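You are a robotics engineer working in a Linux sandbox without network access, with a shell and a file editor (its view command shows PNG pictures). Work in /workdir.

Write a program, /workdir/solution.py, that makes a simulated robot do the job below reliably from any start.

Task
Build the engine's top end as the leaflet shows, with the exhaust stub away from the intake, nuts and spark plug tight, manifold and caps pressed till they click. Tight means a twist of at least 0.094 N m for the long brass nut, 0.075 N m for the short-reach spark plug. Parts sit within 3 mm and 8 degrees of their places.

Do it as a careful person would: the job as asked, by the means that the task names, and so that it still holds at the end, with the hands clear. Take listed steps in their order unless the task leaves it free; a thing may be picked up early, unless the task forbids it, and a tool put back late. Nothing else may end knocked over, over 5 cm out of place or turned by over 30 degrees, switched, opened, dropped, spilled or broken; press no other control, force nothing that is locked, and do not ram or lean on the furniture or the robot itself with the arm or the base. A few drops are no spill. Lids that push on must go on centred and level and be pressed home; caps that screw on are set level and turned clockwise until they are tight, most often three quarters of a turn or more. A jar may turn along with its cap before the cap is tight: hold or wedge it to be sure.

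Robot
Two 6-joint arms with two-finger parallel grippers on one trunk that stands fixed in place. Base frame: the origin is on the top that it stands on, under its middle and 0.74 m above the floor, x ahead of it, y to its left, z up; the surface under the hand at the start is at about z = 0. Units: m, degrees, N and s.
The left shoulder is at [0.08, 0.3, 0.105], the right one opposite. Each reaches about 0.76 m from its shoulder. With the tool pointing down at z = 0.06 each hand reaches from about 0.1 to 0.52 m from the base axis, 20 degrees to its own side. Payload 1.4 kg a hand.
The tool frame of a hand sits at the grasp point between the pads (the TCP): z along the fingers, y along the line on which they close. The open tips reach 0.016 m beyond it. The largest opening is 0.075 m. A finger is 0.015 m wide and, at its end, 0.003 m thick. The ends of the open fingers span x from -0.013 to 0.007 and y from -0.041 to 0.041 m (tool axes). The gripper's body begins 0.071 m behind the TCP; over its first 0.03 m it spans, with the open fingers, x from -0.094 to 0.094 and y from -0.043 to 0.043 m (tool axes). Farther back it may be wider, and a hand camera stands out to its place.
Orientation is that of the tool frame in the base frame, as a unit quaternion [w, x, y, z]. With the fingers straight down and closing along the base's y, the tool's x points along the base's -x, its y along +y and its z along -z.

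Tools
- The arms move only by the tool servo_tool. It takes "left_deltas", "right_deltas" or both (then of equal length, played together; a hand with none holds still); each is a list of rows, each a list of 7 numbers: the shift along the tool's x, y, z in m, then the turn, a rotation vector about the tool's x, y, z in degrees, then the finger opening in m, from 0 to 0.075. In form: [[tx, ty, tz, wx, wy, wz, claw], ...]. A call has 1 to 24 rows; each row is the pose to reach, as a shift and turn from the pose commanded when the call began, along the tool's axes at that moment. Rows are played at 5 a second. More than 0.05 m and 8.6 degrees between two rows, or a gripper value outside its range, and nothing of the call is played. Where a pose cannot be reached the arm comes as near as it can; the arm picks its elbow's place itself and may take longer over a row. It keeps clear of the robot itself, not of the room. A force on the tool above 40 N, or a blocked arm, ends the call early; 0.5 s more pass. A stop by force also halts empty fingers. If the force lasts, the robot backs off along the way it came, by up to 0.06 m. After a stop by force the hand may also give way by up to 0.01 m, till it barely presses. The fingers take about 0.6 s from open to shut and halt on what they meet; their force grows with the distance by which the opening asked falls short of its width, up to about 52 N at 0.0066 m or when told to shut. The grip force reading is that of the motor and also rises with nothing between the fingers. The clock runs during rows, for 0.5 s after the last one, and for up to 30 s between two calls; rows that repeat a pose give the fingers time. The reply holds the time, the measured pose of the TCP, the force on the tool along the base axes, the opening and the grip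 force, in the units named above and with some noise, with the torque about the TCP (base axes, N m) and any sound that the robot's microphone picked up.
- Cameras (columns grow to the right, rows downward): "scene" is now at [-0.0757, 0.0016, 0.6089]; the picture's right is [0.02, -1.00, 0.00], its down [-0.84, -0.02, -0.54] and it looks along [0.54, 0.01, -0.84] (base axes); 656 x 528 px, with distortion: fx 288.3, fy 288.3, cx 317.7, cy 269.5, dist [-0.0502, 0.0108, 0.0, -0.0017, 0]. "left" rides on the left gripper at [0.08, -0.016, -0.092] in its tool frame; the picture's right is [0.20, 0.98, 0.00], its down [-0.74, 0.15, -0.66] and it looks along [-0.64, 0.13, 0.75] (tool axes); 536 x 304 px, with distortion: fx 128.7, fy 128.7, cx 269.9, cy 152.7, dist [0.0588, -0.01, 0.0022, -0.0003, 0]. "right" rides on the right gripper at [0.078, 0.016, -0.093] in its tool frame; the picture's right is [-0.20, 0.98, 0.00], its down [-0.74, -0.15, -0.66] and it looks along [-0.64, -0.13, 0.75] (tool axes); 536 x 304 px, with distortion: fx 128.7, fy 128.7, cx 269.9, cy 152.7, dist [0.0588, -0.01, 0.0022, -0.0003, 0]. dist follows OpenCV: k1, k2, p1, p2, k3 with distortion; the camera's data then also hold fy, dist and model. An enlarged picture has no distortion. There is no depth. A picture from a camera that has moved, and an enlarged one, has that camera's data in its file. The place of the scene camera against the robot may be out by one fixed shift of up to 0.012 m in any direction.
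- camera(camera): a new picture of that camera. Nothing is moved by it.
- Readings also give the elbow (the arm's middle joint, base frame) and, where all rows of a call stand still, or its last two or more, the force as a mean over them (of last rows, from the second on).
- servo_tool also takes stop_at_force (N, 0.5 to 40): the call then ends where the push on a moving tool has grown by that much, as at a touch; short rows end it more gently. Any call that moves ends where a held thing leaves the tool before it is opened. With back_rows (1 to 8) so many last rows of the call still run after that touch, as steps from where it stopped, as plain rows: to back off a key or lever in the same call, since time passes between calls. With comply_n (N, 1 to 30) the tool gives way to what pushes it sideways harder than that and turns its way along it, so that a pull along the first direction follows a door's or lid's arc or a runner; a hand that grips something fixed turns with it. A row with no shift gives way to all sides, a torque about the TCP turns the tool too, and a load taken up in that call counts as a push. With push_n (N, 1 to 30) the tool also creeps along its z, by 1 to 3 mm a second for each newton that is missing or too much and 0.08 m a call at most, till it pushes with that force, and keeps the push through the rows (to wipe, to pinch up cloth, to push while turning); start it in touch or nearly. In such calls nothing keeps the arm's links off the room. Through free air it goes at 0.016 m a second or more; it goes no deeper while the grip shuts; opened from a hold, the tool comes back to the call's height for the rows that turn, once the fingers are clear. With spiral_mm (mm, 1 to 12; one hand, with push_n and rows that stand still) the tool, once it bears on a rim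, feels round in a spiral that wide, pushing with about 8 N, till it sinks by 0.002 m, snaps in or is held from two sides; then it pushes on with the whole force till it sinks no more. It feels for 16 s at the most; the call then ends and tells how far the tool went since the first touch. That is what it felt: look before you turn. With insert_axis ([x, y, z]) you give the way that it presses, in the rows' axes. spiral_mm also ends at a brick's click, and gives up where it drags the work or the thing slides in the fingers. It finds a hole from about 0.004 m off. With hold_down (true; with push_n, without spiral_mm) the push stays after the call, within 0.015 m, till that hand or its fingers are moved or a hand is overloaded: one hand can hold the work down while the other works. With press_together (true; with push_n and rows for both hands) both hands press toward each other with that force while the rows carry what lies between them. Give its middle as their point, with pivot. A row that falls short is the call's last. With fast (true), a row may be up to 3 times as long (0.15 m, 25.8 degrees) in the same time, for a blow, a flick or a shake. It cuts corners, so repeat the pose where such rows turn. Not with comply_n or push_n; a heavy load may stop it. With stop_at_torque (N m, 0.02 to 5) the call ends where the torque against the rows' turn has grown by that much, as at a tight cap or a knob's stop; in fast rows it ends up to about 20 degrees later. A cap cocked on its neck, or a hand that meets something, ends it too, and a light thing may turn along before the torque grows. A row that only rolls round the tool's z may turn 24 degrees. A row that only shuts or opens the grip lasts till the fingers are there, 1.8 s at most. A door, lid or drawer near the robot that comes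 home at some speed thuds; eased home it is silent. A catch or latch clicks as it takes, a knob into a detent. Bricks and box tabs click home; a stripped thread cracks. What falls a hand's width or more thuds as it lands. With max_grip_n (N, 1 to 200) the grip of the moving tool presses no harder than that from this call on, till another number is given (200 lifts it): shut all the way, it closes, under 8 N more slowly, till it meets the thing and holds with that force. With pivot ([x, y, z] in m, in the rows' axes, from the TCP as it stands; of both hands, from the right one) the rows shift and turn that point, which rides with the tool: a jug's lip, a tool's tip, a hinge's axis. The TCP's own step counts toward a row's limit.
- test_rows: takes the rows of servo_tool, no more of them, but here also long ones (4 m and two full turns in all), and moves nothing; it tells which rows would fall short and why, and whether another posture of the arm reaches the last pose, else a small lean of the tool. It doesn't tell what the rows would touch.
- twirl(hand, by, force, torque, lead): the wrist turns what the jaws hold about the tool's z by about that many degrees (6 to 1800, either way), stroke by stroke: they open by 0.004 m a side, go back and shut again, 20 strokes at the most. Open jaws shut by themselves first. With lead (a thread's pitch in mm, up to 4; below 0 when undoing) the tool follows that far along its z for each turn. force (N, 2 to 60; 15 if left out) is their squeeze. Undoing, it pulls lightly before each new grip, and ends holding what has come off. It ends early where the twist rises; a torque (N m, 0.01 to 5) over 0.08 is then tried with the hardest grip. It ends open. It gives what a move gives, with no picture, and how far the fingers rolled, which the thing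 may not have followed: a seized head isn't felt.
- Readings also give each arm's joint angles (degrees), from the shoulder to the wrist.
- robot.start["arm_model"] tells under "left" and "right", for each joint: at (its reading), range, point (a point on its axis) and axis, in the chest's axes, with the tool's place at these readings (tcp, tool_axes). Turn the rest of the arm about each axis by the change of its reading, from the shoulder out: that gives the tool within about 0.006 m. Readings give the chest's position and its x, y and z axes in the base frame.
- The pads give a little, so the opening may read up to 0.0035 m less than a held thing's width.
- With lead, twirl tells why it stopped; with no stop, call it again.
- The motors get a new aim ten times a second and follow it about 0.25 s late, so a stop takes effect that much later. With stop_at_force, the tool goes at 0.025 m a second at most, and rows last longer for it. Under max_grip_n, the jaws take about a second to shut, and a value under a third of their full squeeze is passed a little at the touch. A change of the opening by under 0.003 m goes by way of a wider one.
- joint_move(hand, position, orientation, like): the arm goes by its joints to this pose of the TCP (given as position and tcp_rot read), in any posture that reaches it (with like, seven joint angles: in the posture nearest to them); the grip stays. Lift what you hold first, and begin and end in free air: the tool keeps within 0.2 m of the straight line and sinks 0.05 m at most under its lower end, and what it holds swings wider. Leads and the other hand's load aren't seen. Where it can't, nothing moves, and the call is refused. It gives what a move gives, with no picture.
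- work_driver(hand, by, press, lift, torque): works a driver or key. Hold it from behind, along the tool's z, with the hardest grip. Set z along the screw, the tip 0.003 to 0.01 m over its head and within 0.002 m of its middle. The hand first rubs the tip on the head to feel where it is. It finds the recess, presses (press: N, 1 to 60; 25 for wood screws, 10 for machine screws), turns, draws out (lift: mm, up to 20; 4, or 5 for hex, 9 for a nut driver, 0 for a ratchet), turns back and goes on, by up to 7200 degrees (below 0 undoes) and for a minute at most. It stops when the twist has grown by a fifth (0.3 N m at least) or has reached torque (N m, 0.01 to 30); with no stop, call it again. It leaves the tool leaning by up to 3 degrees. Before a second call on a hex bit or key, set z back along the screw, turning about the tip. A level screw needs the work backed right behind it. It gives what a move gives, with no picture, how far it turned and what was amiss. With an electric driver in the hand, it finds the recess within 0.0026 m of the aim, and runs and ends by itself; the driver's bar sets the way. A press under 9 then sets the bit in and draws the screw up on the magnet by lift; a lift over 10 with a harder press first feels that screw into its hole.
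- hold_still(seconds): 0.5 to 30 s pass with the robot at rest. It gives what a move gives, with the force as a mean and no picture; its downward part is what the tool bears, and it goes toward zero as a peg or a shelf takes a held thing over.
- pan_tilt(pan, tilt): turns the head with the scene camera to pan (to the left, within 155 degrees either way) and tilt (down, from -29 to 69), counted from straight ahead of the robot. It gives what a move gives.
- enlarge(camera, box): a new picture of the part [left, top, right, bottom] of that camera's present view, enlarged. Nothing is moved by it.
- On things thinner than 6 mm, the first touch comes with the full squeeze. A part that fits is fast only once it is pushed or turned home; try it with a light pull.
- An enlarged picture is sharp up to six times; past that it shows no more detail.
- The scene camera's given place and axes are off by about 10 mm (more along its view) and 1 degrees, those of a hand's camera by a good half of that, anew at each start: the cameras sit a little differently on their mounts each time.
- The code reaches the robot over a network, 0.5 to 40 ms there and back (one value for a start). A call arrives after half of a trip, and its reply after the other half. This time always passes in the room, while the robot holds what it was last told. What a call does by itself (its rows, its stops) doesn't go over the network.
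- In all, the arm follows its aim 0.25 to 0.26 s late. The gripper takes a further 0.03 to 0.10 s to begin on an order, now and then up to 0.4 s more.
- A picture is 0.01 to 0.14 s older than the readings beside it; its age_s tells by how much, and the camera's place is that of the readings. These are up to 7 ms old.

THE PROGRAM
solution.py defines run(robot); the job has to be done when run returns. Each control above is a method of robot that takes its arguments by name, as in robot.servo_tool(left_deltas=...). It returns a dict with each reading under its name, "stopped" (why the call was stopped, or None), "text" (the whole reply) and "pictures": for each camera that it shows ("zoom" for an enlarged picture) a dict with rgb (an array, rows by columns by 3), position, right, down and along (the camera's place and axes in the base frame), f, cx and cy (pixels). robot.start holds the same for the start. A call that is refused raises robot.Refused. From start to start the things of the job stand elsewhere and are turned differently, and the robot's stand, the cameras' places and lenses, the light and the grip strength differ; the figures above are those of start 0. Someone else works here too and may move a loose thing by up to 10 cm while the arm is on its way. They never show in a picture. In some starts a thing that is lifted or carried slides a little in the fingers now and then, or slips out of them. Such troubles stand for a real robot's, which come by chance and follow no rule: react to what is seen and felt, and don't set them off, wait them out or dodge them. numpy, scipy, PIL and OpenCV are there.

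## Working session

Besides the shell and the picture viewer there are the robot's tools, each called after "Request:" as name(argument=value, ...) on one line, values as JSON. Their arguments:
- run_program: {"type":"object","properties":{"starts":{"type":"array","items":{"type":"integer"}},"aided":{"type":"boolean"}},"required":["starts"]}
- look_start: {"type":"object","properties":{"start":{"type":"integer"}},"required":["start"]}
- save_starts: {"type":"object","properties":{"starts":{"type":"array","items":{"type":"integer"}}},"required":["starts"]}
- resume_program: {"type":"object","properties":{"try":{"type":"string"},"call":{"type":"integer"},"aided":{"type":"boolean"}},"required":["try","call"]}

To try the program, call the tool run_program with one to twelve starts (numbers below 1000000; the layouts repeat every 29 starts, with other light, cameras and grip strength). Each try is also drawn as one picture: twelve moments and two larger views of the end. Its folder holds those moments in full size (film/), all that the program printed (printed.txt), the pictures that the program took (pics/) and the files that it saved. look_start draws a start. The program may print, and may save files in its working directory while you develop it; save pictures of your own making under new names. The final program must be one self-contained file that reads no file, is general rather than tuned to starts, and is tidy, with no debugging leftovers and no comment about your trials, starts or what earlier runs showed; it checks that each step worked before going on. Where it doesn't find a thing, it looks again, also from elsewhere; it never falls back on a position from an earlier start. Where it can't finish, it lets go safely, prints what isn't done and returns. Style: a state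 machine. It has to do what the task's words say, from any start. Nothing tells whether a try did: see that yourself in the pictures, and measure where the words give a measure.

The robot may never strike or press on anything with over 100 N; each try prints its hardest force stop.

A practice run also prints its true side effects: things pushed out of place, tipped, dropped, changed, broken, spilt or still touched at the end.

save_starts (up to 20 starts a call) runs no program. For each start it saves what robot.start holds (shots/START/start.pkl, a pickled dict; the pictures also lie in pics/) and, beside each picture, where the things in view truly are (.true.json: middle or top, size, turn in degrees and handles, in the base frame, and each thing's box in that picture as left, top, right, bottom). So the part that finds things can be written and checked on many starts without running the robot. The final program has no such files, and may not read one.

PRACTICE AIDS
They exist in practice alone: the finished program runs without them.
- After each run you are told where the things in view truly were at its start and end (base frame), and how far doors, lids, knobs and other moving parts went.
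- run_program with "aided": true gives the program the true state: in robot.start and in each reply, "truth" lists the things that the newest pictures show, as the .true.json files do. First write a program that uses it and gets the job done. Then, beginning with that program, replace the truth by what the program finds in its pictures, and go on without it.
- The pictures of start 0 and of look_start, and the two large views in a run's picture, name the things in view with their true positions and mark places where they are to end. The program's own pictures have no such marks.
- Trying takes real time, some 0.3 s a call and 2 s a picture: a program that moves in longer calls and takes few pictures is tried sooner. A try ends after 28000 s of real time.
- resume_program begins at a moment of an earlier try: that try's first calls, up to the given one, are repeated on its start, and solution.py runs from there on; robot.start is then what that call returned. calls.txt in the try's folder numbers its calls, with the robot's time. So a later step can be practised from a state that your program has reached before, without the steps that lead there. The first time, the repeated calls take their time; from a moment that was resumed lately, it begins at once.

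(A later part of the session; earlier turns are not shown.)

```bash
cd /workdir && cat src/f_seeing.py && cat dev/header.py && cat dev/o.py && cat sm.sh v.sh
```

```text
# ---------------------------------------------------------------- finding things in pictures

TRACE, FAINT, CLEAR = 0.29, 0.38, 0.56


def edges_in(view, shape, others, most):
    """The edge points of a fixed shape that a picture shows, and their directions."""
    inside = view.shows(view.project(shape.edges[:, 0]), -10)
    return outline(Shape(shape.faces, shape.edges[inside]), np.eye(4), view.eye, others, most)


def match(views, kind, T, spread, others, reach=5, trust=0.55):
    """Fits a part to pictures. Gives how well it shows there, with that much trust in what is hidden, and its pose."""
    place, start, score = about(T, kind.middle), None, 0.0
    for width in (reach, 3):
        edges, share = [], 0.0
        for view in views:
            points, along = outline(kind.shape, T, view.eye, most=260)
            spots, screens = apply(T, points), others + [body for body in view.near if body[0] is not kind.shape]
            seen = view.tells_of(spots) & ~hidden(spots, view.eye, screens, 2.5)
            if seen.sum() >= max(12, 0.3 * len(seen)):
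                edges.append((view, points[seen], along[seen], lambda x, back=inv(view.T): back @ place(x)))
                share = max(share, seen.mean())
        if not edges:
            return 0.0, T
        fit = Fit(edges, spread, width, start)
        T, start = place(fit.x), fit.x
        score = fit.score * min(1.0, trust + (1 - trust) * share / 0.75) * min(1.0, 0.4 + 3 * fit.variety)
        if score < 0.25:
            break
    return score, T


def facing_right(views, kind, T, others, bias):
    """T, or T turned by half a turn if the cylinder's stub shows better so, by more than the bias."""
    def evidence(P):
        total = 0.0
        for view in views:
            screens = others + [(kind.shape, P)] + [body for body in view.near if body[0] is not kind.shape]
            points, along = outline(STUB, P, view.eye, screens)
            if len(points) > 10:
                fit = Fit([(view, points, along, lambda x: inv(view.T) @ nudged(P, x))], [0.5] * 3 + [0.1] * 3, 3)
                total += (fit.score - 0.33) * fit.count
        return total

    if kind is CYLINDER:  #D
        note("stub", evidence(T), evidence(T @ turn(2, 180)), yaw_of(T))  #D
    return T @ turn(2, 180) if kind is CYLINDER and evidence(T @ turn(2, 180)) > evidence(T) + bias else T


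def follow(view, kind, guesses, spread, others, stray, normal):
    """Finds a part that is near one of the guessed poses, up to stray away in the plane with that normal."""
    middle = apply(guesses[0], kind.middle)
    scale = view.f / apply(inv(view.T), middle)[2]
    small = view.halved(round(math.log2(kind.radius * scale / 32)))
    reach, found = min(int(stray * scale * small.f / view.f) + 2, 70), []
    for T in guesses:
        points, along = outline(kind.shape, T, view.eye, most=200)
        score, moved = peak(small.slide(*small.trace(inv(view.T) @ T, points, along), reach))
        middle = apply(T, kind.middle)
        ray = small.rays(small.project(middle) + moved)
        found.append((score, shift(*view.eye - middle + ray * ((middle - view.eye) @ normal) / (ray @ normal)) @ T))
    starts = guesses[:1] + [T for _, T in sorted(found, key=lambda each: -each[0])[:3]]
    return max((match([view], kind, T, spread, others, 7) for T in starts), key=lambda each: each[0])


def tint(view, kind, T, others):
    """The part's colour against that of the wood."""
    points = apply(T, kind.middle + 0.85 * (kind.skin[::1 + len(kind.skin) // 150] - kind.middle))
    uv = view.project(points[~hidden(points, view.eye, others)])
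    u, v = uv[view.shows(uv)].round().astype(int).T
    if not len(u):
        return np.zeros(3)
    return np.median(colour_of(view.rgb[v, u]), 0) - view.wood


def hunt(floors, view, kind, tilts, allowed):
    """Poses at which the picture has edges like those of a part at rest, with rough scores."""
    cell, found = 0.12 * view.f, []
    spans = [(np.arange(n) + 0.5) * size / n for size in (view.width, view.height) for n in [math.ceil(size / cell)]]
    pixels = np.array(list(itertools.product(*spans)))
    ledges = floors[floors[:, 7] > 18][:, (0, 1, 7)] + (0, 0, kind.height / 3)
    spots = np.r_[view.on_level(pixels[view.rays(pixels)[:, 2] < -0.25], 6 + kind.height / 3),
                  ledges[view.shows(view.project(ledges))]]
    for x, y, z in spots[allowed(spots, 0.1 * np.linalg.norm(spots - view.eye, axis=1))]:
        across = 2 * kind.radius * view.f / apply(inv(view.T), (x, y, z))[2]
        small = view.halved(round(math.log2(across / 42)))
        reach = min(int(0.06 * small.f) + 2, 70)
        for tilt in tilts if across > 13 else ():
            period = kind.period if tilt % 180 == 0 else 180 if kind.reversible and tilt == 90 else 360
            for yaw in range(0, period or 1, 12 if kind.radius > 30 else 45 if kind is WASHER else 20):
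                T = kind.resting(x, y, z - kind.height / 3, yaw, tilt)
                edges = small.trace(inv(view.T) @ T, *kind.sketch(apply(inv(T), view.eye)))
                found.append((*peak(small.slide(*edges, reach)), small, T))
    poses = []
    for score, moved, small, T in sorted(found, key=lambda each: -each[0])[:40]:
        middle = apply(T, kind.middle)
        T = shift(*small.on_level(small.project(middle) + moved, middle[2]) - middle) @ T
        rests = [P for P in supported(floors, kind, T, view.eye) if allowed(apply(P, kind.middle)[None], 0)[0]]
        poses += [(score * likeness(view, kind, P, []), view, P) for P in rests]
    return poses


def looseness(kind, T):
    """How far the pose of a part at rest may differ from a guess at it."""
    rocking = 5 if kind.height < 2 else 0.3 if abs(T[2, 2]) > 0.99 else 3
    return 4, 4, 0.3 + 0.4 * rocking, rocking, rocking, 12


def likeness(view, kind, T, others):
    """1 where the picture has the part's colour, less the more it differs."""
    colour = tint(view, kind, T, others)
    excess = np.maximum(np.maximum(kind.tints[0] - colour, colour - kind.tints[1]), 0)
    return max(0.4, 1 - float(excess @ (1, 2.5, 2.5)))


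def at_rest(world, view, kind, T, reach, trust):
    """The part that a picture shows near a pose. Its score is less where its colour is wrong or it couldn't lie so."""
    others = world.bodies()
    score, T = match([view], kind, T, looseness(kind, T), others, reach, trust)
    if score > FAINT:
        score *= likeness(view, kind, T, others + view.near)
        score -= 0.035 * min(max(unrest(world.solids(), kind, T) - 1.2, 0), 4)
    return Part(kind, T, score, view.eye)


def sightings(world, views, kind, tilts, allowed, tries):
    """Parts of a kind that the pictures may show, where allowed(spots, margin) holds."""
    floors, tried, parts = world.floors(), [], []
    for view in views:
        if view.explained is None:
            view.explain(*edges_in(view, BENCH, view.near, 3000))
    rough = sorted((each for view in views for each in hunt(floors, view, kind, tilts, allowed)), key=lambda e: -e[0])
    for _, view, T in rough:
        spot = apply(T, kind.middle)
        known = any(norm(spot - part.middle) < 8 for part in world.parts)
        if len(tried) < tries and not known and sum(norm(spot - other) < kind.radius for other in tried) < 4:
            tried.append(spot)
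            parts.append(at_rest(world, view, kind, T, *((8, 0.55) if kind.radius > 20 else (4, 0.25))))
    return parts


def discover(world, views, kind, allowed):
    """Adds to the world the parts of a kind that it lacks or is unsure of, as far as the pictures show them.
    A part that shows clearly takes the place of smaller ones that were seen in it."""
    seen, kept = [part for part in world.loose(kind) if part.score < CLEAR], []
    world.parts = [part for part in world.parts if part not in seen]
    wanted = sum(step.kind is kind for step in STEPS) - sum(part.kind is kind for part in world.parts)
    mirages = [part for part in world.mirages if part.kind is kind]
    firm = [part for part in world.parts if part.fitted or part.kind.radius > 0.6 * kind.radius]
    for tilts in (kind.rests[:1], kind.rests[1:]):
        if sum(part.score > CLEAR + 0.1 for part in kept) < wanted:
            seen, kept = seen + sightings(world, views, kind, tilts, allowed, 12 + 12 * wanted), []
            for part in sorted(seen, key=lambda each: -each.score):
                rivals = kept + mirages + (firm if part.score > CLEAR else world.parts)
                if (part.score > min(0.5, FAINT + 0.04 * len(mirages)) and len(kept) < wanted
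                        and not any(map(part.overlaps, rivals))):
                    kept.append(part)
    for part in kept:
        part.T = facing_right(views, kind, part.T, world.bodies(), 0)
        note("found", kind.name, part.score, part.middle, yaw_of(part.T), tilt_of(part.T))  #D
    world.parts = [part for part in world.parts if not any(each.overlaps(part) for each in kept)] + kept


def anchor(world, view, camera, shape=BENCH, reach=8):
    """Teaches the calibration what the fixed edges in a picture say about the pose that camera() gives."""
    T = view.T = camera()
    points, along = edges_in(view, shape, view.near + world.bodies()[1:], 1000)
    if len(points) < 70:
        return 0.0
    J = world.calibration.slopes(camera)
    spread = world.calibration.spread(J)
    fit = Fit([(view, points, along, lambda x: inv(nudged(T, x)))], spread, reach)
    surprise = math.sqrt(fit.x @ np.linalg.solve(spread, fit.x))
    note("anchor", fit.score, fit.count, fit.x, "surprise", surprise)  #D
    if fit.score < FAINT or surprise > 8:
        return 0.0
    world.calibration.learn(J, fit)
    view.T = camera()
    mark(view, points)  #D
    return fit.score


def locate(world, view, camera, shape=BENCH):
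    """As anchor, for a picture in which the shape may be far from where it is expected."""
    T = view.T = camera()
    points, along = outline(shape, np.eye(4), view.eye, view.near, 1200)
    inside = view.shows(view.project(points))
    if inside.sum() < 70:
        return 0.0
    points, along, small, guesses = points[inside], along[inside], view.halved(), []
    ahead = unit(points.mean(0) - view.eye)
    for roll, depth in itertools.product((-6, -3, 0, 3, 6), (-20, 0, 20)):
        guess = nudged(T, np.r_[ahead * depth, ahead * roll])
        score, moved = peak(small.slide(*small.trace(inv(guess), points, along), 40))
        guesses.append((score, guess @ shift(*(-moved * apply(inv(guess), points.mean(0))[2] / small.f))))
    spread = world.calibration.spread(world.calibration.slopes(camera))
    fits = [Fit([(view, points, along, lambda x: inv(nudged(T, x)))], spread, 12, gap(T, guess))
            for _, guess in sorted(guesses, key=lambda each: -each[0])[:5]]
    best = max(fits, key=lambda fit: fit.score)
    note("locate", [fit.score for fit in fits], best.x)  #D
    if best.score < FAINT:
        return 0.0
    world.calibration.assume(camera, nudged(T, best.x))
    return anchor(world, view, camera, shape)
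import os
os.environ['OMP_NUM_THREADS'] = '1'; os.environ['OPENBLAS_NUM_THREADS'] = '1'
import pickle, time, re, traceback, io
import numpy as np, cv2
class DEV:
    n = 0; t = 0.0; marks = 0; cpu = time.process_time(); wall = time.time(); truth = None
    m = re.search(r'start(\d+)', os.getcwd()); start = int(m.group(1)) if m else -1
    out = None; limit = 1500
def _fmt(a):
    if isinstance(a, np.ndarray) or isinstance(a, (list, tuple)) and len(a) and isinstance(a[0], (float, np.floating)):
        return '[' + ' '.join('%.1f' % x if abs(x) >= 10 else '%.2f' % x for x in np.ravel(a)) + ']'
    return '%.2f' % a if isinstance(a, (float, np.floating)) else str(a)
def note(*a, file='notes.txt'):
    line = '%d %.0fs ' % (DEV.n, DEV.t) + ' '.join(map(_fmt, a))
    if DEV.out: return DEV.out(line)
    with open(file, 'a') as f: f.write(line + '\n')
KNOWN = ('time', 'left_', 'right_', 'chest', 'head', 'left joints allow', 'right joints allow')
def called(name, args, r):
    DEV.n += 1; DEV.marks = 0; DEV.t = r.get('time', DEV.t)
    if r.get('pictures'): DEV.truth = r.get('truth')
    h = 'left' if 'left_deltas' in args else 'right'
    if 'time' in r:
        extra = [l for l in r['text'].split('\n') if not l.startswith(KNOWN + ('heard',))]
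        keys = {k: v for k, v in r.items() if not k.startswith(KNOWN + ('text', 'pictures', 'truth')) and v and k != 'stops so far' and not k.startswith('stopped in')}
        note(name, h, len(args.get(h + '_deltas', [])), {k: v for k, v in args.items() if 'deltas' not in k}, 1000 * np.array(r[h + '_position']), 'F', np.array(r[h + '_contact_force']),
             'M', np.array(r[h + '_ft_torque']), 'w', 1000 * r[h + '_grip_width'], r[h + '_grasp_force'], 'wall %d cpu %d' % (time.time() - DEV.wall, time.process_time() - DEV.cpu), file='log.txt')
        if keys: note('!!', keys)
def mark(view, points, tag=''):
    if DEV.out: return
    k = 2
    if getattr(view, '_im', None) is None:
        view._im = cv2.resize(view.rgb[:, :, ::-1], None, fx=k, fy=k, interpolation=cv2.INTER_CUBIC); view._k = 0
    col = [(0, 255, 0), (0, 0, 255), (255, 0, 255), (255, 255, 0)][view._k % 4]; view._k += 1
    for u, v in (view.project(points) + 0.5) * k - 0.5:
        if 0 <= u < k * view.width - 1 and 0 <= v < k * view.height - 1: view._im[int(v):int(v) + 2, int(u):int(u) + 2] = col
    cv2.putText(view._im, str(view.number), (4, 22), 0, 0.8, (255, 255, 255), 2)
    os.makedirs('/workdir/marks/' + os.path.basename(os.getcwd()), exist_ok=True)
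    cv2.imwrite('/workdir/marks/%s/%04d.jpg' % (os.path.basename(os.getcwd()), view.number), view._im, [1, 90])
TRUE = {'dowel': 'hollow', 'nut': 'long', 'washer': 'thick', 'base gasket': 'green', 'head gasket': 'copper', 'cylinder': 'finned', 'head': 'cylinder', 'suppressor cap': 'orange', 'reed valve': 'reed', 'spark plug': 'short', 'manifold': 'intake', 'red cap': 'red'}
def mark_part(views, kind, T):
    ts = [(apply(DEV.world.base, 1000 * np.array(t['centre'])) - apply(T, kind.middle), t) for t in DEV.truth or [] if t['name'].startswith(TRUE[kind.name])]
    if ts:
        d, t = min(ts, key=lambda e: norm(e[0])); note('   truth-est', d, 'z', 1000 * np.array(t['foot_top_z']), 'tilt', t['tilt'], 'yaw', t['yaw'])
    for view in views: mark(view, apply(T, outline(kind.shape, T, view.eye, [b for b in view.near if b[0] is not kind.shape], most=260)[0]))
def _names():
    g = globals(); d = {k: v for k, v in g.items() if isinstance(v, (Kind, Shape)) or isinstance(v, type) and v.__module__ == Kind.__module__}
    d.update({'step%d' % i: s for i, s in enumerate(STEPS)}); return d
def snapshot(builder, state):
    DEV.world = builder.world
    if time.time() - DEV.wall > DEV.limit or os.path.exists('/workdir/STOP'): raise TimeoutError('dev limit')
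    note('==', state.name, builder.todo[0].kind.name if builder.todo else '')
    ids = {id(v): k for k, v in _names().items()}; ids[id(builder.rig.robot)] = 'robot'
    class P(pickle.Pickler):
        def persistent_id(self, o): return 'none' if isinstance(o, np.ndarray) and o.nbytes > 400000 else ids.get(id(o))
    d = '/workdir/marks/' + os.path.basename(os.getcwd()); os.makedirs(d, exist_ok=True)
    with open('%s/%04d_%s.pkl' % (d, DEV.n, state.name), 'wb') as f: P(f).dump((builder, state.name, DEV.n))
def restore(robot, run, n, state=''):
    import glob
    names = _names(); names['robot'] = robot; names['none'] = None
    class U(pickle.Unpickler):
        def persistent_load(self, k): return names[k]
    builder, state, DEV.n = U(open(sorted(glob.glob('/workdir/marks/%s/%04d_%s*.pkl' % (run, n, state)), key=os.path.getmtime)[0], 'rb')).load()
    return builder, State[state]
"""offline: load the built sources and a saved state"""
import sys, glob, os
os.chdir('/workdir')
src = open('dev/header.py').read() + ''.join(open(f).read() for f in sorted(glob.glob('src/*.py')))
exec(compile(src, 'all', 'exec'), globals())
DEV.out = print; View.explained = None; World.unseen = np.zeros((0, 3))
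import json
from PIL import Image
def pic(run, n):
    f = glob.glob('/workdir/runs/%s/pics/%03d_*.png' % (run, n))[0]
    d = json.load(open(f[:-3] + 'json')); d['rgb'] = np.array(Image.open(f).convert('RGB')); v = View(d); v.number = n
    return v
def load(run, n, state=''):
    run = run if 'start' in run else run.replace('_', '_start')
    b = restore(None, run, n, state)[0]; DEV.world = b.world
    return b
np.set_printoptions(precision=1, suppress=True, linewidth=160)
def looks(run):
    """yields (state, n, builder after, views) for every survey or search step"""
    run = run if 'start' in run else run.replace('_', '_start')
    fs = sorted(glob.glob('marks/%s/*.pkl' % run), key=lambda f: (int(os.path.basename(f)[:4]), os.path.getmtime(f)))
    st = [(int(os.path.basename(f)[:4]), os.path.basename(f)[5:-4]) for f in fs]
    calls = {int(l.split()[0]): l.split()[-1] for l in open('runs/%s/calls.txt' % run)}
    pics = sorted(int(os.path.basename(f).split('_')[0]) for f in glob.glob('runs/%s/pics/*zoom.png' % run))
    num = dict(zip([n for n in calls if calls[n] == 'enlarge'], pics))
    for (n, s), (m, t) in zip(st, st[1:]):
        ns = [k for k in range(n + 1, m + 1) if k in num]
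        if s in ('SURVEY', 'SEARCH') and ns:
            b = load(run, m, t); vs = [pic(run, num[k]) for k in ns]
            if s == 'SURVEY':
                vs = [v for v in vs if v.width > 600]
                for v in vs: v.T = b.rig.head_pose(); v.near = b.rig.stands() + [x for a in b.rig.arms for x in a.bodies()]
            else:
                a = min(b.rig.arms, key=lambda a: norm((b.world.base @ vs[0].read - a.camera_pose())[:3, 3]))
                for v in vs: v.T = a.camera_pose(); v.wood = b.rig.lenses[a.hand].wood; v.near = b.rig.stands() + a.other.bodies() + [x for x in a.bodies() if x[0] not in (WRIST, LENS)]
            yield s, m, b, vs
def draw(v, items, k=1.0):
    im = cv2.resize(v.rgb[:, :, ::-1], None, fx=k, fy=k)
    for shape, T, c in items:
        for u, w in v.project(apply(T, outline(shape, T, v.eye, most=400)[0])) * k:
            if 0 <= u < im.shape[1] and 0 <= w < im.shape[0]: im[int(w), int(u)] = c
    return im
def tile(ims, cols, f='tmp/a.png'):
    h, w = max(i.shape[0] for i in ims), max(i.shape[1] for i in ims); rows = -(-len(ims) // cols); o = np.zeros((h * rows, w * cols, 3), np.uint8)
    for k, i in enumerate(ims): o[k // cols * h:, k % cols * w:][:i.shape[0], :i.shape[1]] = i
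    cv2.imwrite(f, o)
def last_views(run, n, state, k):
    """the builder saved at call n and its last k pictures"""
    run = run if 'start' in run else run.replace('_', '_start')
    calls = {int(l.split()[0]): l.split()[-1] for l in open('runs/%s/calls.txt' % run)}
    pics = sorted(int(os.path.basename(f).split('_')[0]) for f in glob.glob('runs/%s/pics/*zoom.png' % run))
    num = dict(zip([m for m in calls if calls[m] == 'enlarge'][::-1], pics[::-1]))
    b = load(run, n, state); vs = [pic(run, num[m]) for m in sorted(m for m in num if m <= n)[-k:]]
    for v in vs:
        if v.width > 600: v.T = b.rig.head_pose(); v.near = b.rig.stands() + [x for a in b.rig.arms for x in a.bodies()]
        else:
            a = min(b.rig.arms, key=lambda a: norm((b.world.base @ v.read - a.camera_pose())[:3, 3]))
            v.T = a.camera_pose(); v.wood = b.rig.lenses[a.hand].wood; v.near = b.rig.stands() + a.other.bodies() + [x for x in a.bodies() if x[0] not in (WRIST, LENS)]
    return b, vs
#!/bin/bash
# one line per try of a run: times of fitted parts and setbacks
for d in /workdir/runs/$1_start*; do echo -n "${d##*start}: "; grep -E "FITTED|SETBACK|Error|== (REGRIP|SET_DOWN|PEER|SURVEY|FINISH)|crack|thud|pop" $d/notes.txt | sed -E 's/^([0-9]+) ([0-9]+)s FITTED (\w).*/\3\2/; s/^([0-9]+) [0-9]+s SETBACK (the )?(.{0,34}).*/[\1 \3]/; s/^([0-9]+) [0-9]+s == (\w+).*/<\1 \2>/; s/^([0-9]+) .*(crack|thud|pop).*/{\1 \2}/' | cut -c1-70 | tail -n +2 | tr '\n' ' '; tail -1 $d/log.txt | grep -o "wall.*"; done
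#!/bin/bash
# v.sh run_start from to  (from may be Fn = after n-th FITTED)
d=/workdir/runs/${1%%_*}_start${1##*_}; a=${2:-0}; b=${3:-99999}
[[ $a == F* ]] && a=$(( $(grep FITTED $d/notes.txt | sed -n ${a#F}p | cut -d' ' -f1) + 1 ))
[[ $b == F* ]] && b=$(grep FITTED $d/notes.txt | sed -n ${b#F}p | cut -d' ' -f1)
/workdir/n.sh $1 $a ${b:-99999} "settled|anchor|locate|== (SEARCH|ALIGN|LAY|RELEASE|CHECK|CHOOSE|APPROACH|TAKE|OFFER|SLIDE|RECOVER)|looked|lower 0|^ |^$|^Trace${4:+|$4}" | sed 's/ [0-9]*s / /; s/   truth-est/  T/' | cut -c1-140 | uniq
```

```bash
cd /workdir && ./sm.sh 015; grep -n "snap\|pop" runs/015_start2/notes.txt runs/015_start4/notes.txt | cut -c1-200
```

```text
0: d228 d269 b308 c358 h396 h440 w467 w504 [348 a finger landed on something] [355 a finger landed on something] [364 fingers missed the part] w581 <394 PEER> [497 a finger landed on something] <501 PEER> <518 FINISH> wall 1511 cpu 279
1: d178 d218 b253 <173 SET_DOWN> c309 <208 PEER> <211 PEER> <227 PEER> <244 PEER> <337 PEER> <339 FINISH> wall 1059 cpu 194
10: <92 SET_DOWN> [104 fingers missed the part] [112 fingers missed the part] [120 fingers missed the part] [129 fingers missed the part] [134 part isn't where it was seen] <134 SURVEY> [190 part isn't where it was seen] <190 SURVEY> [246 part isn't where it was seen] <248 SURVEY> <297 FINISH> wall 1712 cpu 428
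16: d259 [126 part isn't where it was seen] <126 SURVEY> d475 <264 REGRIP> <275 REGRIP> <285 REGRIP> <295 REGRIP> <305 REGRIP> <315 REGRIP> <325 REGRIP> b636 <343 SET_DOWN> c1166 h1203 h1244 <583 PEER>     if time.time() - DEV.wall > DEV.limit or os.path.exists('/workdir/ TimeoutError: dev limit wall 2021 cpu 368
2: d226 d273 b307 c372 h401 <276 SET_DOWN> h447 w478 n607 s708 s743 r765 m796 {529 pop} <637 SET_DOWN>     if time.time() - DEV.wall > DEV.limit or os.path.exists('/workdir/ TimeoutError: dev limit wall 2039 cpu 129
3: r355 [132 arm didn't get where it was sent] [134 arm didn't get where it was sent] [136 arm didn't get where it was sent] [138 arm didn't get where it was sent] [140 arm didn't get where it was sent] [142 arm didn't get where it was sent] [144 arm didn't get where it was sent] [146 arm didn't get where it was sent] [148 arm didn't get where it was sent] [150 arm didn't get where it was sent] [152 arm didn't get where it was sent] [154 arm didn't get where it was sent] [156 arm didn't get where it was sent] [158 arm didn't get where it was sent] <158 FINISH> wall 785 cpu 202
4: [80 stopped in row 16 (left hand): the] [82 part isn't where it was seen] <82 SURVEY> [83 arm didn't get where it was sent] <83 SURVEY> r435 m462 r487 d581 <304 PEER> [327 part isn't where it was seen] <327 SURVEY> <409 PEER> <491 FINISH> wall 1575 cpu 316
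9: [92 part isn't where it was seen] <92 SURVEY> [158 part isn't where it was seen] <158 SURVEY> d698 <256 PEER>     if time.time() - DEV.wall > DEV.limit or os.path.exists('/workdir/ TimeoutError: dev limit wall 2007 cpu 471
runs/015_start2/notes.txt:533:453 739s !! {'heard': 'snap'}
runs/015_start2/notes.txt:599:504 792s !! {'heard': 'snap'}
runs/015_start2/notes.txt:629:528 815s !! {'heard': 'snap'}
runs/015_start2/notes.txt:631:529 816s !! {'heard': 'pop'}
runs/015_start2/notes.txt:856:    snapshot(self, state)  #D
runs/015_start2/notes.txt:858:  File "solution.py", line 50, in snapshot
runs/015_start4/notes.txt:251:209 459s !! {'heard': 'snap'}
runs/015_start4/notes.txt:282:237 484s !! {'heard': 'snap'}
```

```bash
cd /workdir && awk '$1>=500 && $1<=535' runs/015_start2/log.txt | cut -c1-170; echo; awk '$1>=500 && $1<=535' runs/015_start2/notes.txt | grep -E "press|lower|heard|released" | cut -c1-150; echo; awk '$1>=232 && $1<=240' runs/015_start4/log.txt | cut -c1-170;  awk '$1>=200 && $1<=245' runs/015_start4/notes.txt | grep -E "press|lower|heard|released" | cut -c1-150
```

```text
500 788s servo_tool right 1 {} [264.1 19.0 141.2] F [0.20 -0.20 0.70] M [-0.01 0.04 -0.04] w 27.70 56.10 wall 1369 cpu 118
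501 789s servo_tool right 1 {} [266.4 18.2 138.5] F [0.30 0.80 0.30] M [-0.03 -0.04 -0.03] w 27.70 56.30 wall 1370 cpu 118
502 790s servo_tool right 3 {} [267.2 18.3 124.7] F [0.30 0.80 2.10] M [-0.06 0.00 -0.03] w 27.70 56.00 wall 1372 cpu 118
503 791s servo_tool right 2 {} [266.6 18.4 115.7] F [0.10 0.60 2.10] M [-0.12 -0.08 -0.01] w 27.70 55.50 wall 1373 cpu 118
504 792s servo_tool right 4 {} [266.6 18.2 113.7] F [1.90 2.20 8.70] M [-0.03 -0.13 -0.05] w 27.70 55.80 wall 1376 cpu 118
505 793s servo_tool right 2 {} [266.2 19.0 114.7] F [-1.50 0.30 1.10] M [-0.29 -0.03 0.02] w 27.70 55.70 wall 1378 cpu 118
506 795s servo_tool right 3 {'max_grip_n': 200} [265.7 19.2 114.6] F [0.10 1.00 0.30] M [0.00 0.02 -0.01] w 33.60 0.10 wall 1379 cpu 118
507 796s servo_tool right 3 {} [265.3 18.4 142.4] F [-3.70 -3.50 -4.00] M [0.09 -0.06 0.03] w 33.60 0.00 wall 1380 cpu 118
511 800s servo_tool right 13 {} [228.4 -372.1 43.0] F [1.70 0.30 1.10] M [0.00 0.02 -0.04] w 48.70 0.10 wall 1388 cpu 119
513 801s servo_tool right 1 {} [226.7 -371.3 34.2] F [1.40 -0.60 1.00] M [0.03 0.03 -0.01] w 48.70 0.10 wall 1391 cpu 120
514 802s servo_tool right 2 {} [226.2 -371.3 21.9] F [0.90 0.20 0.80] M [0.03 0.03 0.00] w 48.70 0.10 wall 1391 cpu 120
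515 803s servo_tool right 1 {} [226.0 -371.4 20.1] F [-0.60 0.10 1.40] M [0.04 0.07 -0.06] w 48.70 0.10 wall 1392 cpu 120
516 804s servo_tool right 2 {'max_grip_n': 200} [225.4 -371.1 19.4] F [-0.70 0.10 0.90] M [0.01 -0.08 0.01] w 33.30 55.70 wall 1394 cpu 120
517 805s servo_tool right 3 {} [225.9 -371.6 33.1] F [0.20 -0.50 -0.60] M [0.04 -0.02 -0.05] w 33.30 55.60 wall 1396 cpu 120
518 806s servo_tool right 2 {} [226.1 -371.3 42.0] F [2.60 -0.90 -1.70] M [-0.04 -0.08 0.03] w 33.30 56.10 wall 1397 cpu 120
519 810s servo_tool right 14 {} [263.2 16.9 137.6] F [0.80 1.40 0.80] M [-0.09 0.03 -0.02] w 33.30 56.30 wall 1402 cpu 120
524 811s servo_tool right 1 {} [264.0 18.8 132.8] F [1.40 -1.20 0.80] M [-0.03 0.02 0.01] w 33.30 56.00 wall 1408 cpu 120
525 812s servo_tool right 1 {} [264.4 18.7 130.4] F [-0.40 0.00 -0.60] M [0.00 0.03 0.00] w 33.30 55.70 wall 1409 cpu 120
526 812s servo_tool right 2 {} [265.0 20.2 119.2] F [-0.40 -0.50 1.50] M [-0.05 0.02 0.00] w 33.30 56.00 wall 1411 cpu 120
527 814s servo_tool right 4 {} [265.5 19.2 117.7] F [-2.20 -2.30 4.70] M [-0.04 -0.08 -0.05] w 33.30 55.60 wall 1413 cpu 120
528 815s servo_tool right 3 {} [266.1 18.7 116.4] F [-1.20 -1.20 10.6] M [-0.14 -0.06 -0.03] w 33.30 55.90 wall 1415 cpu 120
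529 816s servo_tool right 4 {} [265.5 19.0 117.7] F [-4.40 -4.10 -1.00] M [-0.04 -0.06 -0.10] w 33.30 56.10 wall 1418 cpu 120
530 817s servo_tool right 3 {} [266.2 19.7 133.9] F [-4.40 -4.20 -2.70] M [0.07 -0.02 -0.02] w 33.30 56.00 wall 1420 cpu 120
534 819s servo_tool right 1 {} [264.2 19.8 127.7] F [2.70 3.00 1.90] M [-0.02 0.06 -0.02] w 33.30 56.00 wall 1425 cpu 121
535 819s servo_tool right 1 {} [264.1 19.6 127.6] F [0.90 1.00 1.00] M [0.01 -0.01 0.01] w 33.30 55.70 wall 1426 cpu 121

502 790s lower 0 [1.30 0.23 10.4 -0.13 -0.33 0.22]
503 791s lower 0 [0.75 0.18 1.49 0.03 -0.02 0.33]
504 792s !! {'heard': 'snap'}
504 792s press 6 0 [1.30 -0.34 -0.71 -0.07 -0.20 0.02]
505 793s released [0.45 0.86 0.16 0.35 -0.02 0.01]
526 812s lower 0 [0.75 0.69 1.55 0.08 -0.25 0.21]
527 814s press 6 0 [1.22 -0.28 -0.50 -0.21 -0.40 -0.00]
528 815s !! {'heard': 'snap'}
528 815s press 10 0 [1.46 -0.53 -1.80 -0.26 -0.50 -0.01]
529 816s !! {'heard': 'pop'}

232 480s servo_tool right 1 {} [261.6 -79.1 127.5] F [-1.30 -0.80 -0.80] M [0.05 0.01 0.01] w 34.00 51.00 wall 906 cpu 196
233 480s servo_tool right 1 {} [262.3 -79.6 127.8] F [3.80 3.40 1.50] M [0.02 0.05 0.00] w 34.00 50.80 wall 907 cpu 196
234 481s servo_tool right 2 {} [262.1 -80.7 119.5] F [0.70 0.40 3.10] M [-0.02 -0.02 -0.05] w 34.00 50.80 wall 908 cpu 196
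235 482s servo_tool right 2 {} [262.2 -80.9 119.1] F [-1.50 0.70 5.00] M [0.02 0.02 -0.04] w 34.00 50.80 wall 910 cpu 196
236 483s servo_tool right 2 {} [261.3 -80.1 118.5] F [0.70 0.50 11.4] M [0.01 -0.02 0.02] w 34.00 51.40 wall 912 cpu 196
237 484s servo_tool right 2 {} [261.6 -80.4 117.6] F [0.60 0.30 12.6] M [0.00 0.00 0.01] w 34.00 51.00 wall 913 cpu 196
238 485s servo_tool right 3 {} [261.7 -80.3 118.7] F [2.30 1.30 0.00] M [-0.12 0.15 -0.08] w 34.00 51.30 wall 916 cpu 196
239 486s servo_tool right 3 {'max_grip_n': 200} [261.7 -80.4 118.4] F [-0.80 -0.40 0.40] M [0.03 -0.01 0.01] w 42.00 0.00 wall 917 cpu 196
240 487s servo_tool right 2 {} [261.9 -80.3 134.5] F [-1.90 -1.40 -0.80] M [0.02 0.01 0.03] w 42.00 0.00 wall 918 cpu 196
207 457s lower 0 [-0.55 0.78 9.91 -0.13 0.44 -0.30]
208 458s lower 0 [-0.39 0.79 5.84 -0.16 0.31 -0.24]
209 459s !! {'heard': 'snap'}
209 459s press 6 0 [-0.24 -0.10 0.58 -0.33 0.46 -0.15]
210 460s released [-0.40 -0.01 0.44 -0.26 0.46 -0.15]
234 481s lower 0 [-1.18 -0.22 2.29 0.15 1.30 -0.31]
235 482s press 6 0 [-1.04 -0.43 1.90 0.15 1.18 -0.32]
236 483s press 10 0 [-0.96 -0.51 1.30 0.15 1.07 -0.33]
237 484s !! {'heard': 'snap'}
237 484s press 14 0 [-0.94 -0.50 0.42 0.16 1.06 -0.33]
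238 485s released [-1.11 -0.10 1.48 0.40 0.99 -0.18]
```

```bash
cd /workdir && for s in 0 1 2 3 4 9 10 16; do echo -n "$s: "; awk '/== CHOOSE/{exit} /== SEARCH/{f=1} f' runs/015_start$s/notes.txt | grep -E "looked|found" | sed -E 's/^[0-9]+ ([0-9]+)s looked ([0-9]+) ([0-9]+)/|\1s:\3/; s/^[0-9]+ [0-9]+s found (\w+)[a-z ]* ([0-9.]+).*/\1\2/' | tr '\n' ' '; echo; done; cat dev/sv.py; cat src/c_vision.py
```

```text
0: |66s:337 red0.47 spark0.54 |83s:175 red0.77 spark0.54 |100s:118 spark0.54 nut0.51 |115s:73 spark0.54 nut0.51 |128s:45 spark0.54 nut0.51 |139s:30 spark0.54 nut0.72 |154s:15 spark0.54 |166s:9 spark0.54 |181s:4 spark0.54 |195s:2 spark0.54 |195s:0 spark0.54 
1: |64s:308 |78s:191 |96s:145 |111s:99 |119s:72 |128s:46 |135s:30 spark0.58 
2: |68s:319 |83s:209 |97s:149 |112s:101 |120s:65 head0.68 |130s:41 |136s:26 |147s:20 |157s:13 |168s:11 |172s:9 |182s:8 |182s:0 
3: |67s:337 spark0.51 nut0.38 |96s:216 spark0.51 nut0.72 |133s:169 spark0.51 |156s:122 cylinder0.39 head0.54 spark0.51 |180s:89 cylinder0.90 head0.54 spark0.51 |202s:64 head0.54 spark0.51 |224s:39 head0.54 spark0.54 |241s:26 head0.54 spark0.54 |259s:21 head0.54 spark0.60 |277s:17 head0.54 |286s:12 head0.54 |294s:9 head0.54 |304s:6 head0.54 |312s:4 head0.54 |312s:0 head0.54 
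4: |68s:280 dowel0.47 |83s:118 reed0.38 dowel0.47 |97s:84 reed0.38 dowel0.47 |107s:51 reed0.38 dowel0.47 |122s:21 reed0.38 dowel0.47 |132s:9 reed0.45 dowel0.47 |145s:4 reed0.45 dowel0.47 |159s:2 reed0.45 dowel0.47 |170s:1 reed0.45 dowel0.47 |174s:0 reed0.45 dowel0.60 
9: |68s:341 spark0.49 washer0.55 dowel0.52 dowel0.43 |89s:180 spark0.49 washer0.55 dowel0.52 dowel0.43 |109s:138 spark0.49 washer0.55 dowel0.54 dowel0.52 |119s:97 spark0.49 washer0.56 dowel0.54 dowel0.52 |135s:64 spark0.49 washer0.56 dowel0.54 dowel0.52 |153s:45 spark0.49 washer0.56 dowel0.54 dowel0.52 |167s:31 spark0.49 washer0.56 dowel0.54 dowel0.52 |182s:22 spark0.49 washer0.56 dowel0.61 dowel0.54 |194s:14 spark0.49 washer0.56 dowel0.54 |210s:7 spark0.49 washer0.56 dowel0.54 |223s:1 spark0.49 washer0.56 dowel0.67 |233s:0 spark0.49 washer0.56 
10: |68s:327 spark0.50 washer0.56 |85s:165 spark0.50 washer0.56 |100s:118 spark0.50 washer0.56 |107s:76 spark0.50 washer0.56 |118s:41 spark0.50 washer0.56 |133s:23 spark0.50 washer0.56 |147s:16 spark0.50 washer0.56 |155s:9 spark0.50 washer0.56 |170s:4 spark0.50 washer0.56 |183s:2 spark0.50 washer0.56 |192s:1 spark0.50 washer0.56 |192s:0 spark0.50 washer0.56 
16: |68s:333 spark0.53 washer0.52 dowel0.42 |85s:167 spark0.53 washer0.52 dowel0.54 |101s:108 spark0.53 washer0.52 dowel0.54 |111s:67 spark0.53 washer0.52 dowel0.54 |124s:38 spark0.53 washer0.52 dowel0.54 |137s:23 spark0.53 washer0.52 dowel0.54 |149s:16 spark0.53 washer0.52 dowel0.54 |168s:10 spark0.53 washer0.81 dowel0.54 |185s:4 spark0.53 dowel0.54 |198s:1 spark0.53 dowel0.54 |198s:0 spark0.53 dowel0.54 
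"""replays surveys and searches: python3 dev/sv.py 013_0 ..."""
exec(open('/workdir/dev/o.py').read())
def truths(n):
    out=[]
    for f in glob.glob('shots/%d/pics/*.true.json'%(n%29)):
        d=json.load(open(f)); out+=d if isinstance(d,list) else d['things']
    return out
ims=[]
for run in sys.argv[1:]:
    DEV.out=lambda s:None; parts=[]; t0=time.time(); tr=truths(int(run.split('_')[1])); src={}; first=True
    for s,n,b,vs in looks(run):
        if s=='SURVEY' and not first or any(p.fitted for p in b.world.parts): break
        first=False; W=b.world; W.parts=parts; W.mirages=[]
        for kind in KINDS: discover(W,vs,kind,open_ground(W))
        parts=W.parts
        for p in parts: src.setdefault(id(p),(p,s,vs))
    line=[]
    for p in parts:
        ts=[(norm(apply(W.base,1000*np.array(t['centre']))-p.middle),t['tilt']) for t in tr if t['name'].startswith(TRUE[p.kind.name])]
        d,tilt=min(ts,default=(999,0)); tl=tilt_of(p.T); bad=d>(10 if p.kind is CYLINDER else 4) or min(abs(tl-tilt),abs(180-tl-tilt))>8
        if bad and (d<30 or p.score<0.6) or p.score<0.5:
            line.append('%s %.2f d%.0f t%.0f/%.0f u%.1f %s'%(p.kind.name,p.score,d,tl,tilt,unrest(W.solids(but=p),p.kind,p.T),src[id(p)][1][:3]))
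            v=min(src[id(p)][2],key=lambda v:norm(v.project(p.middle)-(v.width/2,v.height/2))); im=draw(v,[(p.kind.shape,p.T,(0,255,0))],2)
            ims.append(cv2.getRectSubPix(im,(200,200),tuple(map(float,2*v.project(p.middle)))))
    miss=collections.Counter(s.kind.name for s in STEPS)-collections.Counter(p.kind.name for p in parts)
    print(run,'%.0fs'%(time.time()-t0),'missing',dict(miss),'|',' ; '.join(line))
if ims: tile(ims,min(6,len(ims)))


# ---------------------------------------------------------------- pictures

EDGE = 0.035
FRAME = 100


def colour_of(rgb):
    """Brightness, redness and yellowness, as logarithms."""
    return np.log(rgb + 8.0) @ np.array([[1 / 3, 1, 0], [1 / 3, -1, 1], [1 / 3, 0, -1]])


class View:
    """A picture with the pose T of its camera (x to the right, y down), the bodies near its lens and the colour
    that wood has in it."""

    def __init__(self, picture):
        self._take(picture["rgb"], float(picture["f"]), np.array([picture["cx"], picture["cy"]], float))
        self.dist = picture.get("dist")
        u, _, vt = np.linalg.svd(np.array([picture[k] for k in ("right", "down", "along")], float).T)
        self.read = pose(u @ vt, 1000 * np.asarray(picture["position"], float))
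        self.T = self.read
        self.near, self.explained = [], None
        colours = colour_of(self.rgb[::6, ::6].reshape(-1, 3))
        self.wood = np.median(colours[colours[:, 1:].sum(1) >= np.median(colours[:, 1:].sum(1))], 0)

    def _take(self, rgb, f, centre):
        self.rgb, self.f, self.centre = np.ascontiguousarray(rgb, np.uint8), f, centre
        self.height, self.width = self.rgb.shape[:2]
        self._tones = self._fields = self._half = None

    @property
    def eye(self):
        return self.T[:3, 3]

    def pixels(self, local):
        """The pixels of points given in the camera's frame."""
        xy = local[..., :2] / np.maximum(local[..., 2:], 1e-3)
        if self.dist is not None:
            k1, k2, p1, p2 = self.dist[:4]
            x, y = np.clip(xy[..., 0], -9, 9), np.clip(xy[..., 1], -9, 9)
            r2 = np.minimum(x * x + y * y, 5.0)
            grow = 1 + k1 * r2 + k2 * r2 * r2
            xy = np.stack([x * grow + 2 * p1 * x * y + p2 * (r2 + 2 * x * x),
                           y * grow + 2 * p2 * x * y + p1 * (r2 + 2 * y * y)], -1)
        return xy * self.f + self.centre

    def project(self, points):
        return self.pixels(apply(inv(self.T), points))

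    def shows(self, uv, border=3):
        return ((uv >= border) & (uv <= (self.width - 1 - border, self.height - 1 - border))).all(-1)

    def explain(self, points, along):
        """Notes that the edges through these points belong to something known."""
        self.explained = np.zeros((self.height, self.width), np.uint8)
        ends = np.stack([self.project(points + k * along) for k in (-2, 2)], 1)
        cv2.polylines(self.explained, list(ends.round().astype(np.int32)), False, 1, 2)

    def tells_of(self, points):
        """Which points are in the picture and not on an edge that is explained already."""
        uv = self.project(points)
        seen = self.shows(uv)
        if self.explained is not None:
            u, v = uv[seen].round().astype(int).T
            seen[seen] = self.explained[v, u] == 0
        return seen

    def rays(self, uv):
        xy = (np.asarray(uv, float) - self.centre) / self.f
        return np.concatenate([xy, np.ones_like(xy[..., :1])], -1) @ self.T[:3, :3].T

    def on_level(self, uv, z):
        """Where the rays of an enlarged picture meet the level z."""
        ray = self.rays(uv)
        return self.eye + ray * (z - self.eye[2]) / ray[..., 2:]

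    @property
    def tones(self):
        if self._tones is None:
            self._tones = cv2.GaussianBlur(np.log(self.rgb.astype(np.float32) + 25), (0, 0), 0.8)
        return self._tones

    @property
    def fields(self):
        """For eight directions, how clearly an edge with that normal passes each pixel."""
        if self._fields is None:
            gx, gy = (cv2.Sobel(self.tones, cv2.CV_32F, k, 1 - k, scale=1 / 8) for k in (1, 0))
            total = np.ones((1, 3), np.float32)
            xx, yy, xy = (cv2.transform(each, total) for each in (gx * gx, gy * gy, gx * gy))
            power = xx + yy + 1e-9
            strength = power / (power + EDGE ** 2)
            c, s = (xx - yy) / power, 2 * xy / power
            self._fields = np.zeros((8, self.height + 2 * FRAME, self.width + 2 * FRAME), np.int8)
            for k in range(8):
                match = np.maximum(c * math.cos(k * math.pi / 4) + s * math.sin(k * math.pi / 4), 0)
                field = cv2.GaussianBlur(strength * match * match, (0, 0), 1.0)
                self._fields[k, FRAME:-FRAME, FRAME:-FRAME] = 100 * (field - 0.6 * cv2.blur(field, (13, 13)))
        return self._fields

    def halved(self, times=1):
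        if times <= 0:
            return self
        if self._half is None:
            self._half = copy.copy(self)
            self._half._take(cv2.pyrDown(self.rgb), self.f / 2, self.centre / 2)
        self._half.T = self.T
        return self._half.halved(times - 1)

    def trace(self, T, points, along):
        """The pixels and picture normals of edge points whose frame has the pose T in the camera's."""
        uv = self.pixels(apply(T, points))
        direction = unit(self.pixels(apply(T, points + 0.2 * along)) - uv)
        return uv, direction[:, ::-1] * (1, -1)

    def slide(self, uv, normal, reach):
        """How well the edge points match the picture for each shift of up to reach pixels."""
        seen = self.shows(uv, reach - FRAME + 1)
        bins = np.round(np.arctan2(normal[seen, 1], normal[seen, 0]) * 8 / np.pi).astype(int) % 8
        u, v = (np.round(uv[seen]).astype(int) + FRAME - reach).T
        windows = np.lib.stride_tricks.sliding_window_view(self.fields, (2 * reach + 1,) * 2, (1, 2))
        return windows[bins, v, u].sum(0, np.int16 if len(u) < 320 else np.int32) / np.float32(100 * max(len(uv), 1))

    def crossings(self, uv, normal, reach):
        """The places and strengths of the edges that cross each normal."""
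        steps = np.arange(-reach - 2, reach + 3, dtype=np.float32)
        line = uv[:, None] + steps[None, :, None] * normal[:, None]
        side = normal[:, None, ::-1] * (1, -1)
        left, right = (cv2.remap(self.tones, (line + k * side).astype(np.float32), None, cv2.INTER_LINEAR,
                                 borderMode=cv2.BORDER_REPLICATE) for k in (-1, 1))
        both = left + right
        across = (((both[:, 2:] - both[:, :-2]) / 4) ** 2).sum(2)
        lengthwise = (((left - right)[:, 2:-2] / 2) ** 2).sum(2)
        slope = np.sqrt(across)
        before, here, beyond = slope[:, :-2], slope[:, 1:-1], slope[:, 2:]
        peak = (here >= before) & (here > beyond)
        place = steps[2:-2] + peak * (beyond - before) / (2 * np.abs(2 * here - before - beyond) + 1e-9)
        return place, peak * here ** 2 / (here ** 2 + 5 * lengthwise + EDGE ** 2)


def peak(scores):
    """The best of the scores that View.slide gives, and its shift."""
    v, u = np.unravel_index(scores.argmax(), scores.shape)
    return float(scores[v, u]), np.array([u, v]) - len(scores) // 2


class Fit:
    """Draws modelled edges onto those of pictures.

    Each sighting is (view, points, directions, place); place(x) gives the points' frame in the camera's
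    for the unknowns x, which start at zero with the given spread. The score tells how well the edges show,
    the variety how far they are from all running one way."""

    def __init__(self, sightings, spread, reach=6, start=None):
        spread = np.asarray(spread, float)
        self.prior = np.linalg.inv(spread) if spread.ndim == 2 else np.diag(1 / spread ** 2)
        self.x = np.zeros(len(spread)) if start is None else np.array(start, float)
        self.sightings = sightings
        self.score, self.count, self.variety, self.information = 0.0, 0, 0.0, 0 * self.prior
        for width in (reach, max(3, reach // 2), 3):
            self._refine(width)

    def _refine(self, reach):
        slopes, places, strengths, normals = [], [], [], []
        for view, points, along, place in self.sightings:
            uv, normal = view.trace(place(self.x), points, along)
            seen = view.shows(uv)
            if seen.any():
                uv, normal, points = uv[seen], normal[seen], points[seen]
                moves = [view.pixels(apply(place(self.x + 0.02 * e), points)) - uv for e in np.eye(len(self.x))]
                slopes.append((np.array(moves) * normal).sum(2).T / 0.02)
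                found = view.crossings(uv, normal, reach)
                places.append(found[0])
                strengths.append(found[1])
                normals.append(normal @ (1, 1j))
        if not slopes:
            return
        J, place, strength, normal = (np.concatenate(each) for each in (slopes, places, strengths, normals))
        step = np.zeros(len(self.x))
        for sigma in np.geomspace(reach / 2, max(0.7, reach / 6), 6):
            share = strength * np.exp(-0.5 * ((place - (J @ step)[:, None]) / sigma) ** 2)
            total = share.sum(1) + 1e-9
            weight = total / (total + 0.3) / (1 + sigma ** 2)
            self.information = J.T @ (J * weight[:, None])
            pull = J.T @ (weight * (share * place).sum(1) / total)
            step = np.linalg.solve(self.information + self.prior, pull - self.prior @ self.x)
        self.x = self.x + step
        support = (strength * np.exp(-0.5 * ((place - (J @ step)[:, None]) / 1.2) ** 2)).max(1)
        variety = 1 - abs(support @ normal ** 2) / (support.sum() + 1e-9)
        self.score, self.count, self.variety = float(support.mean()), len(J), variety
```

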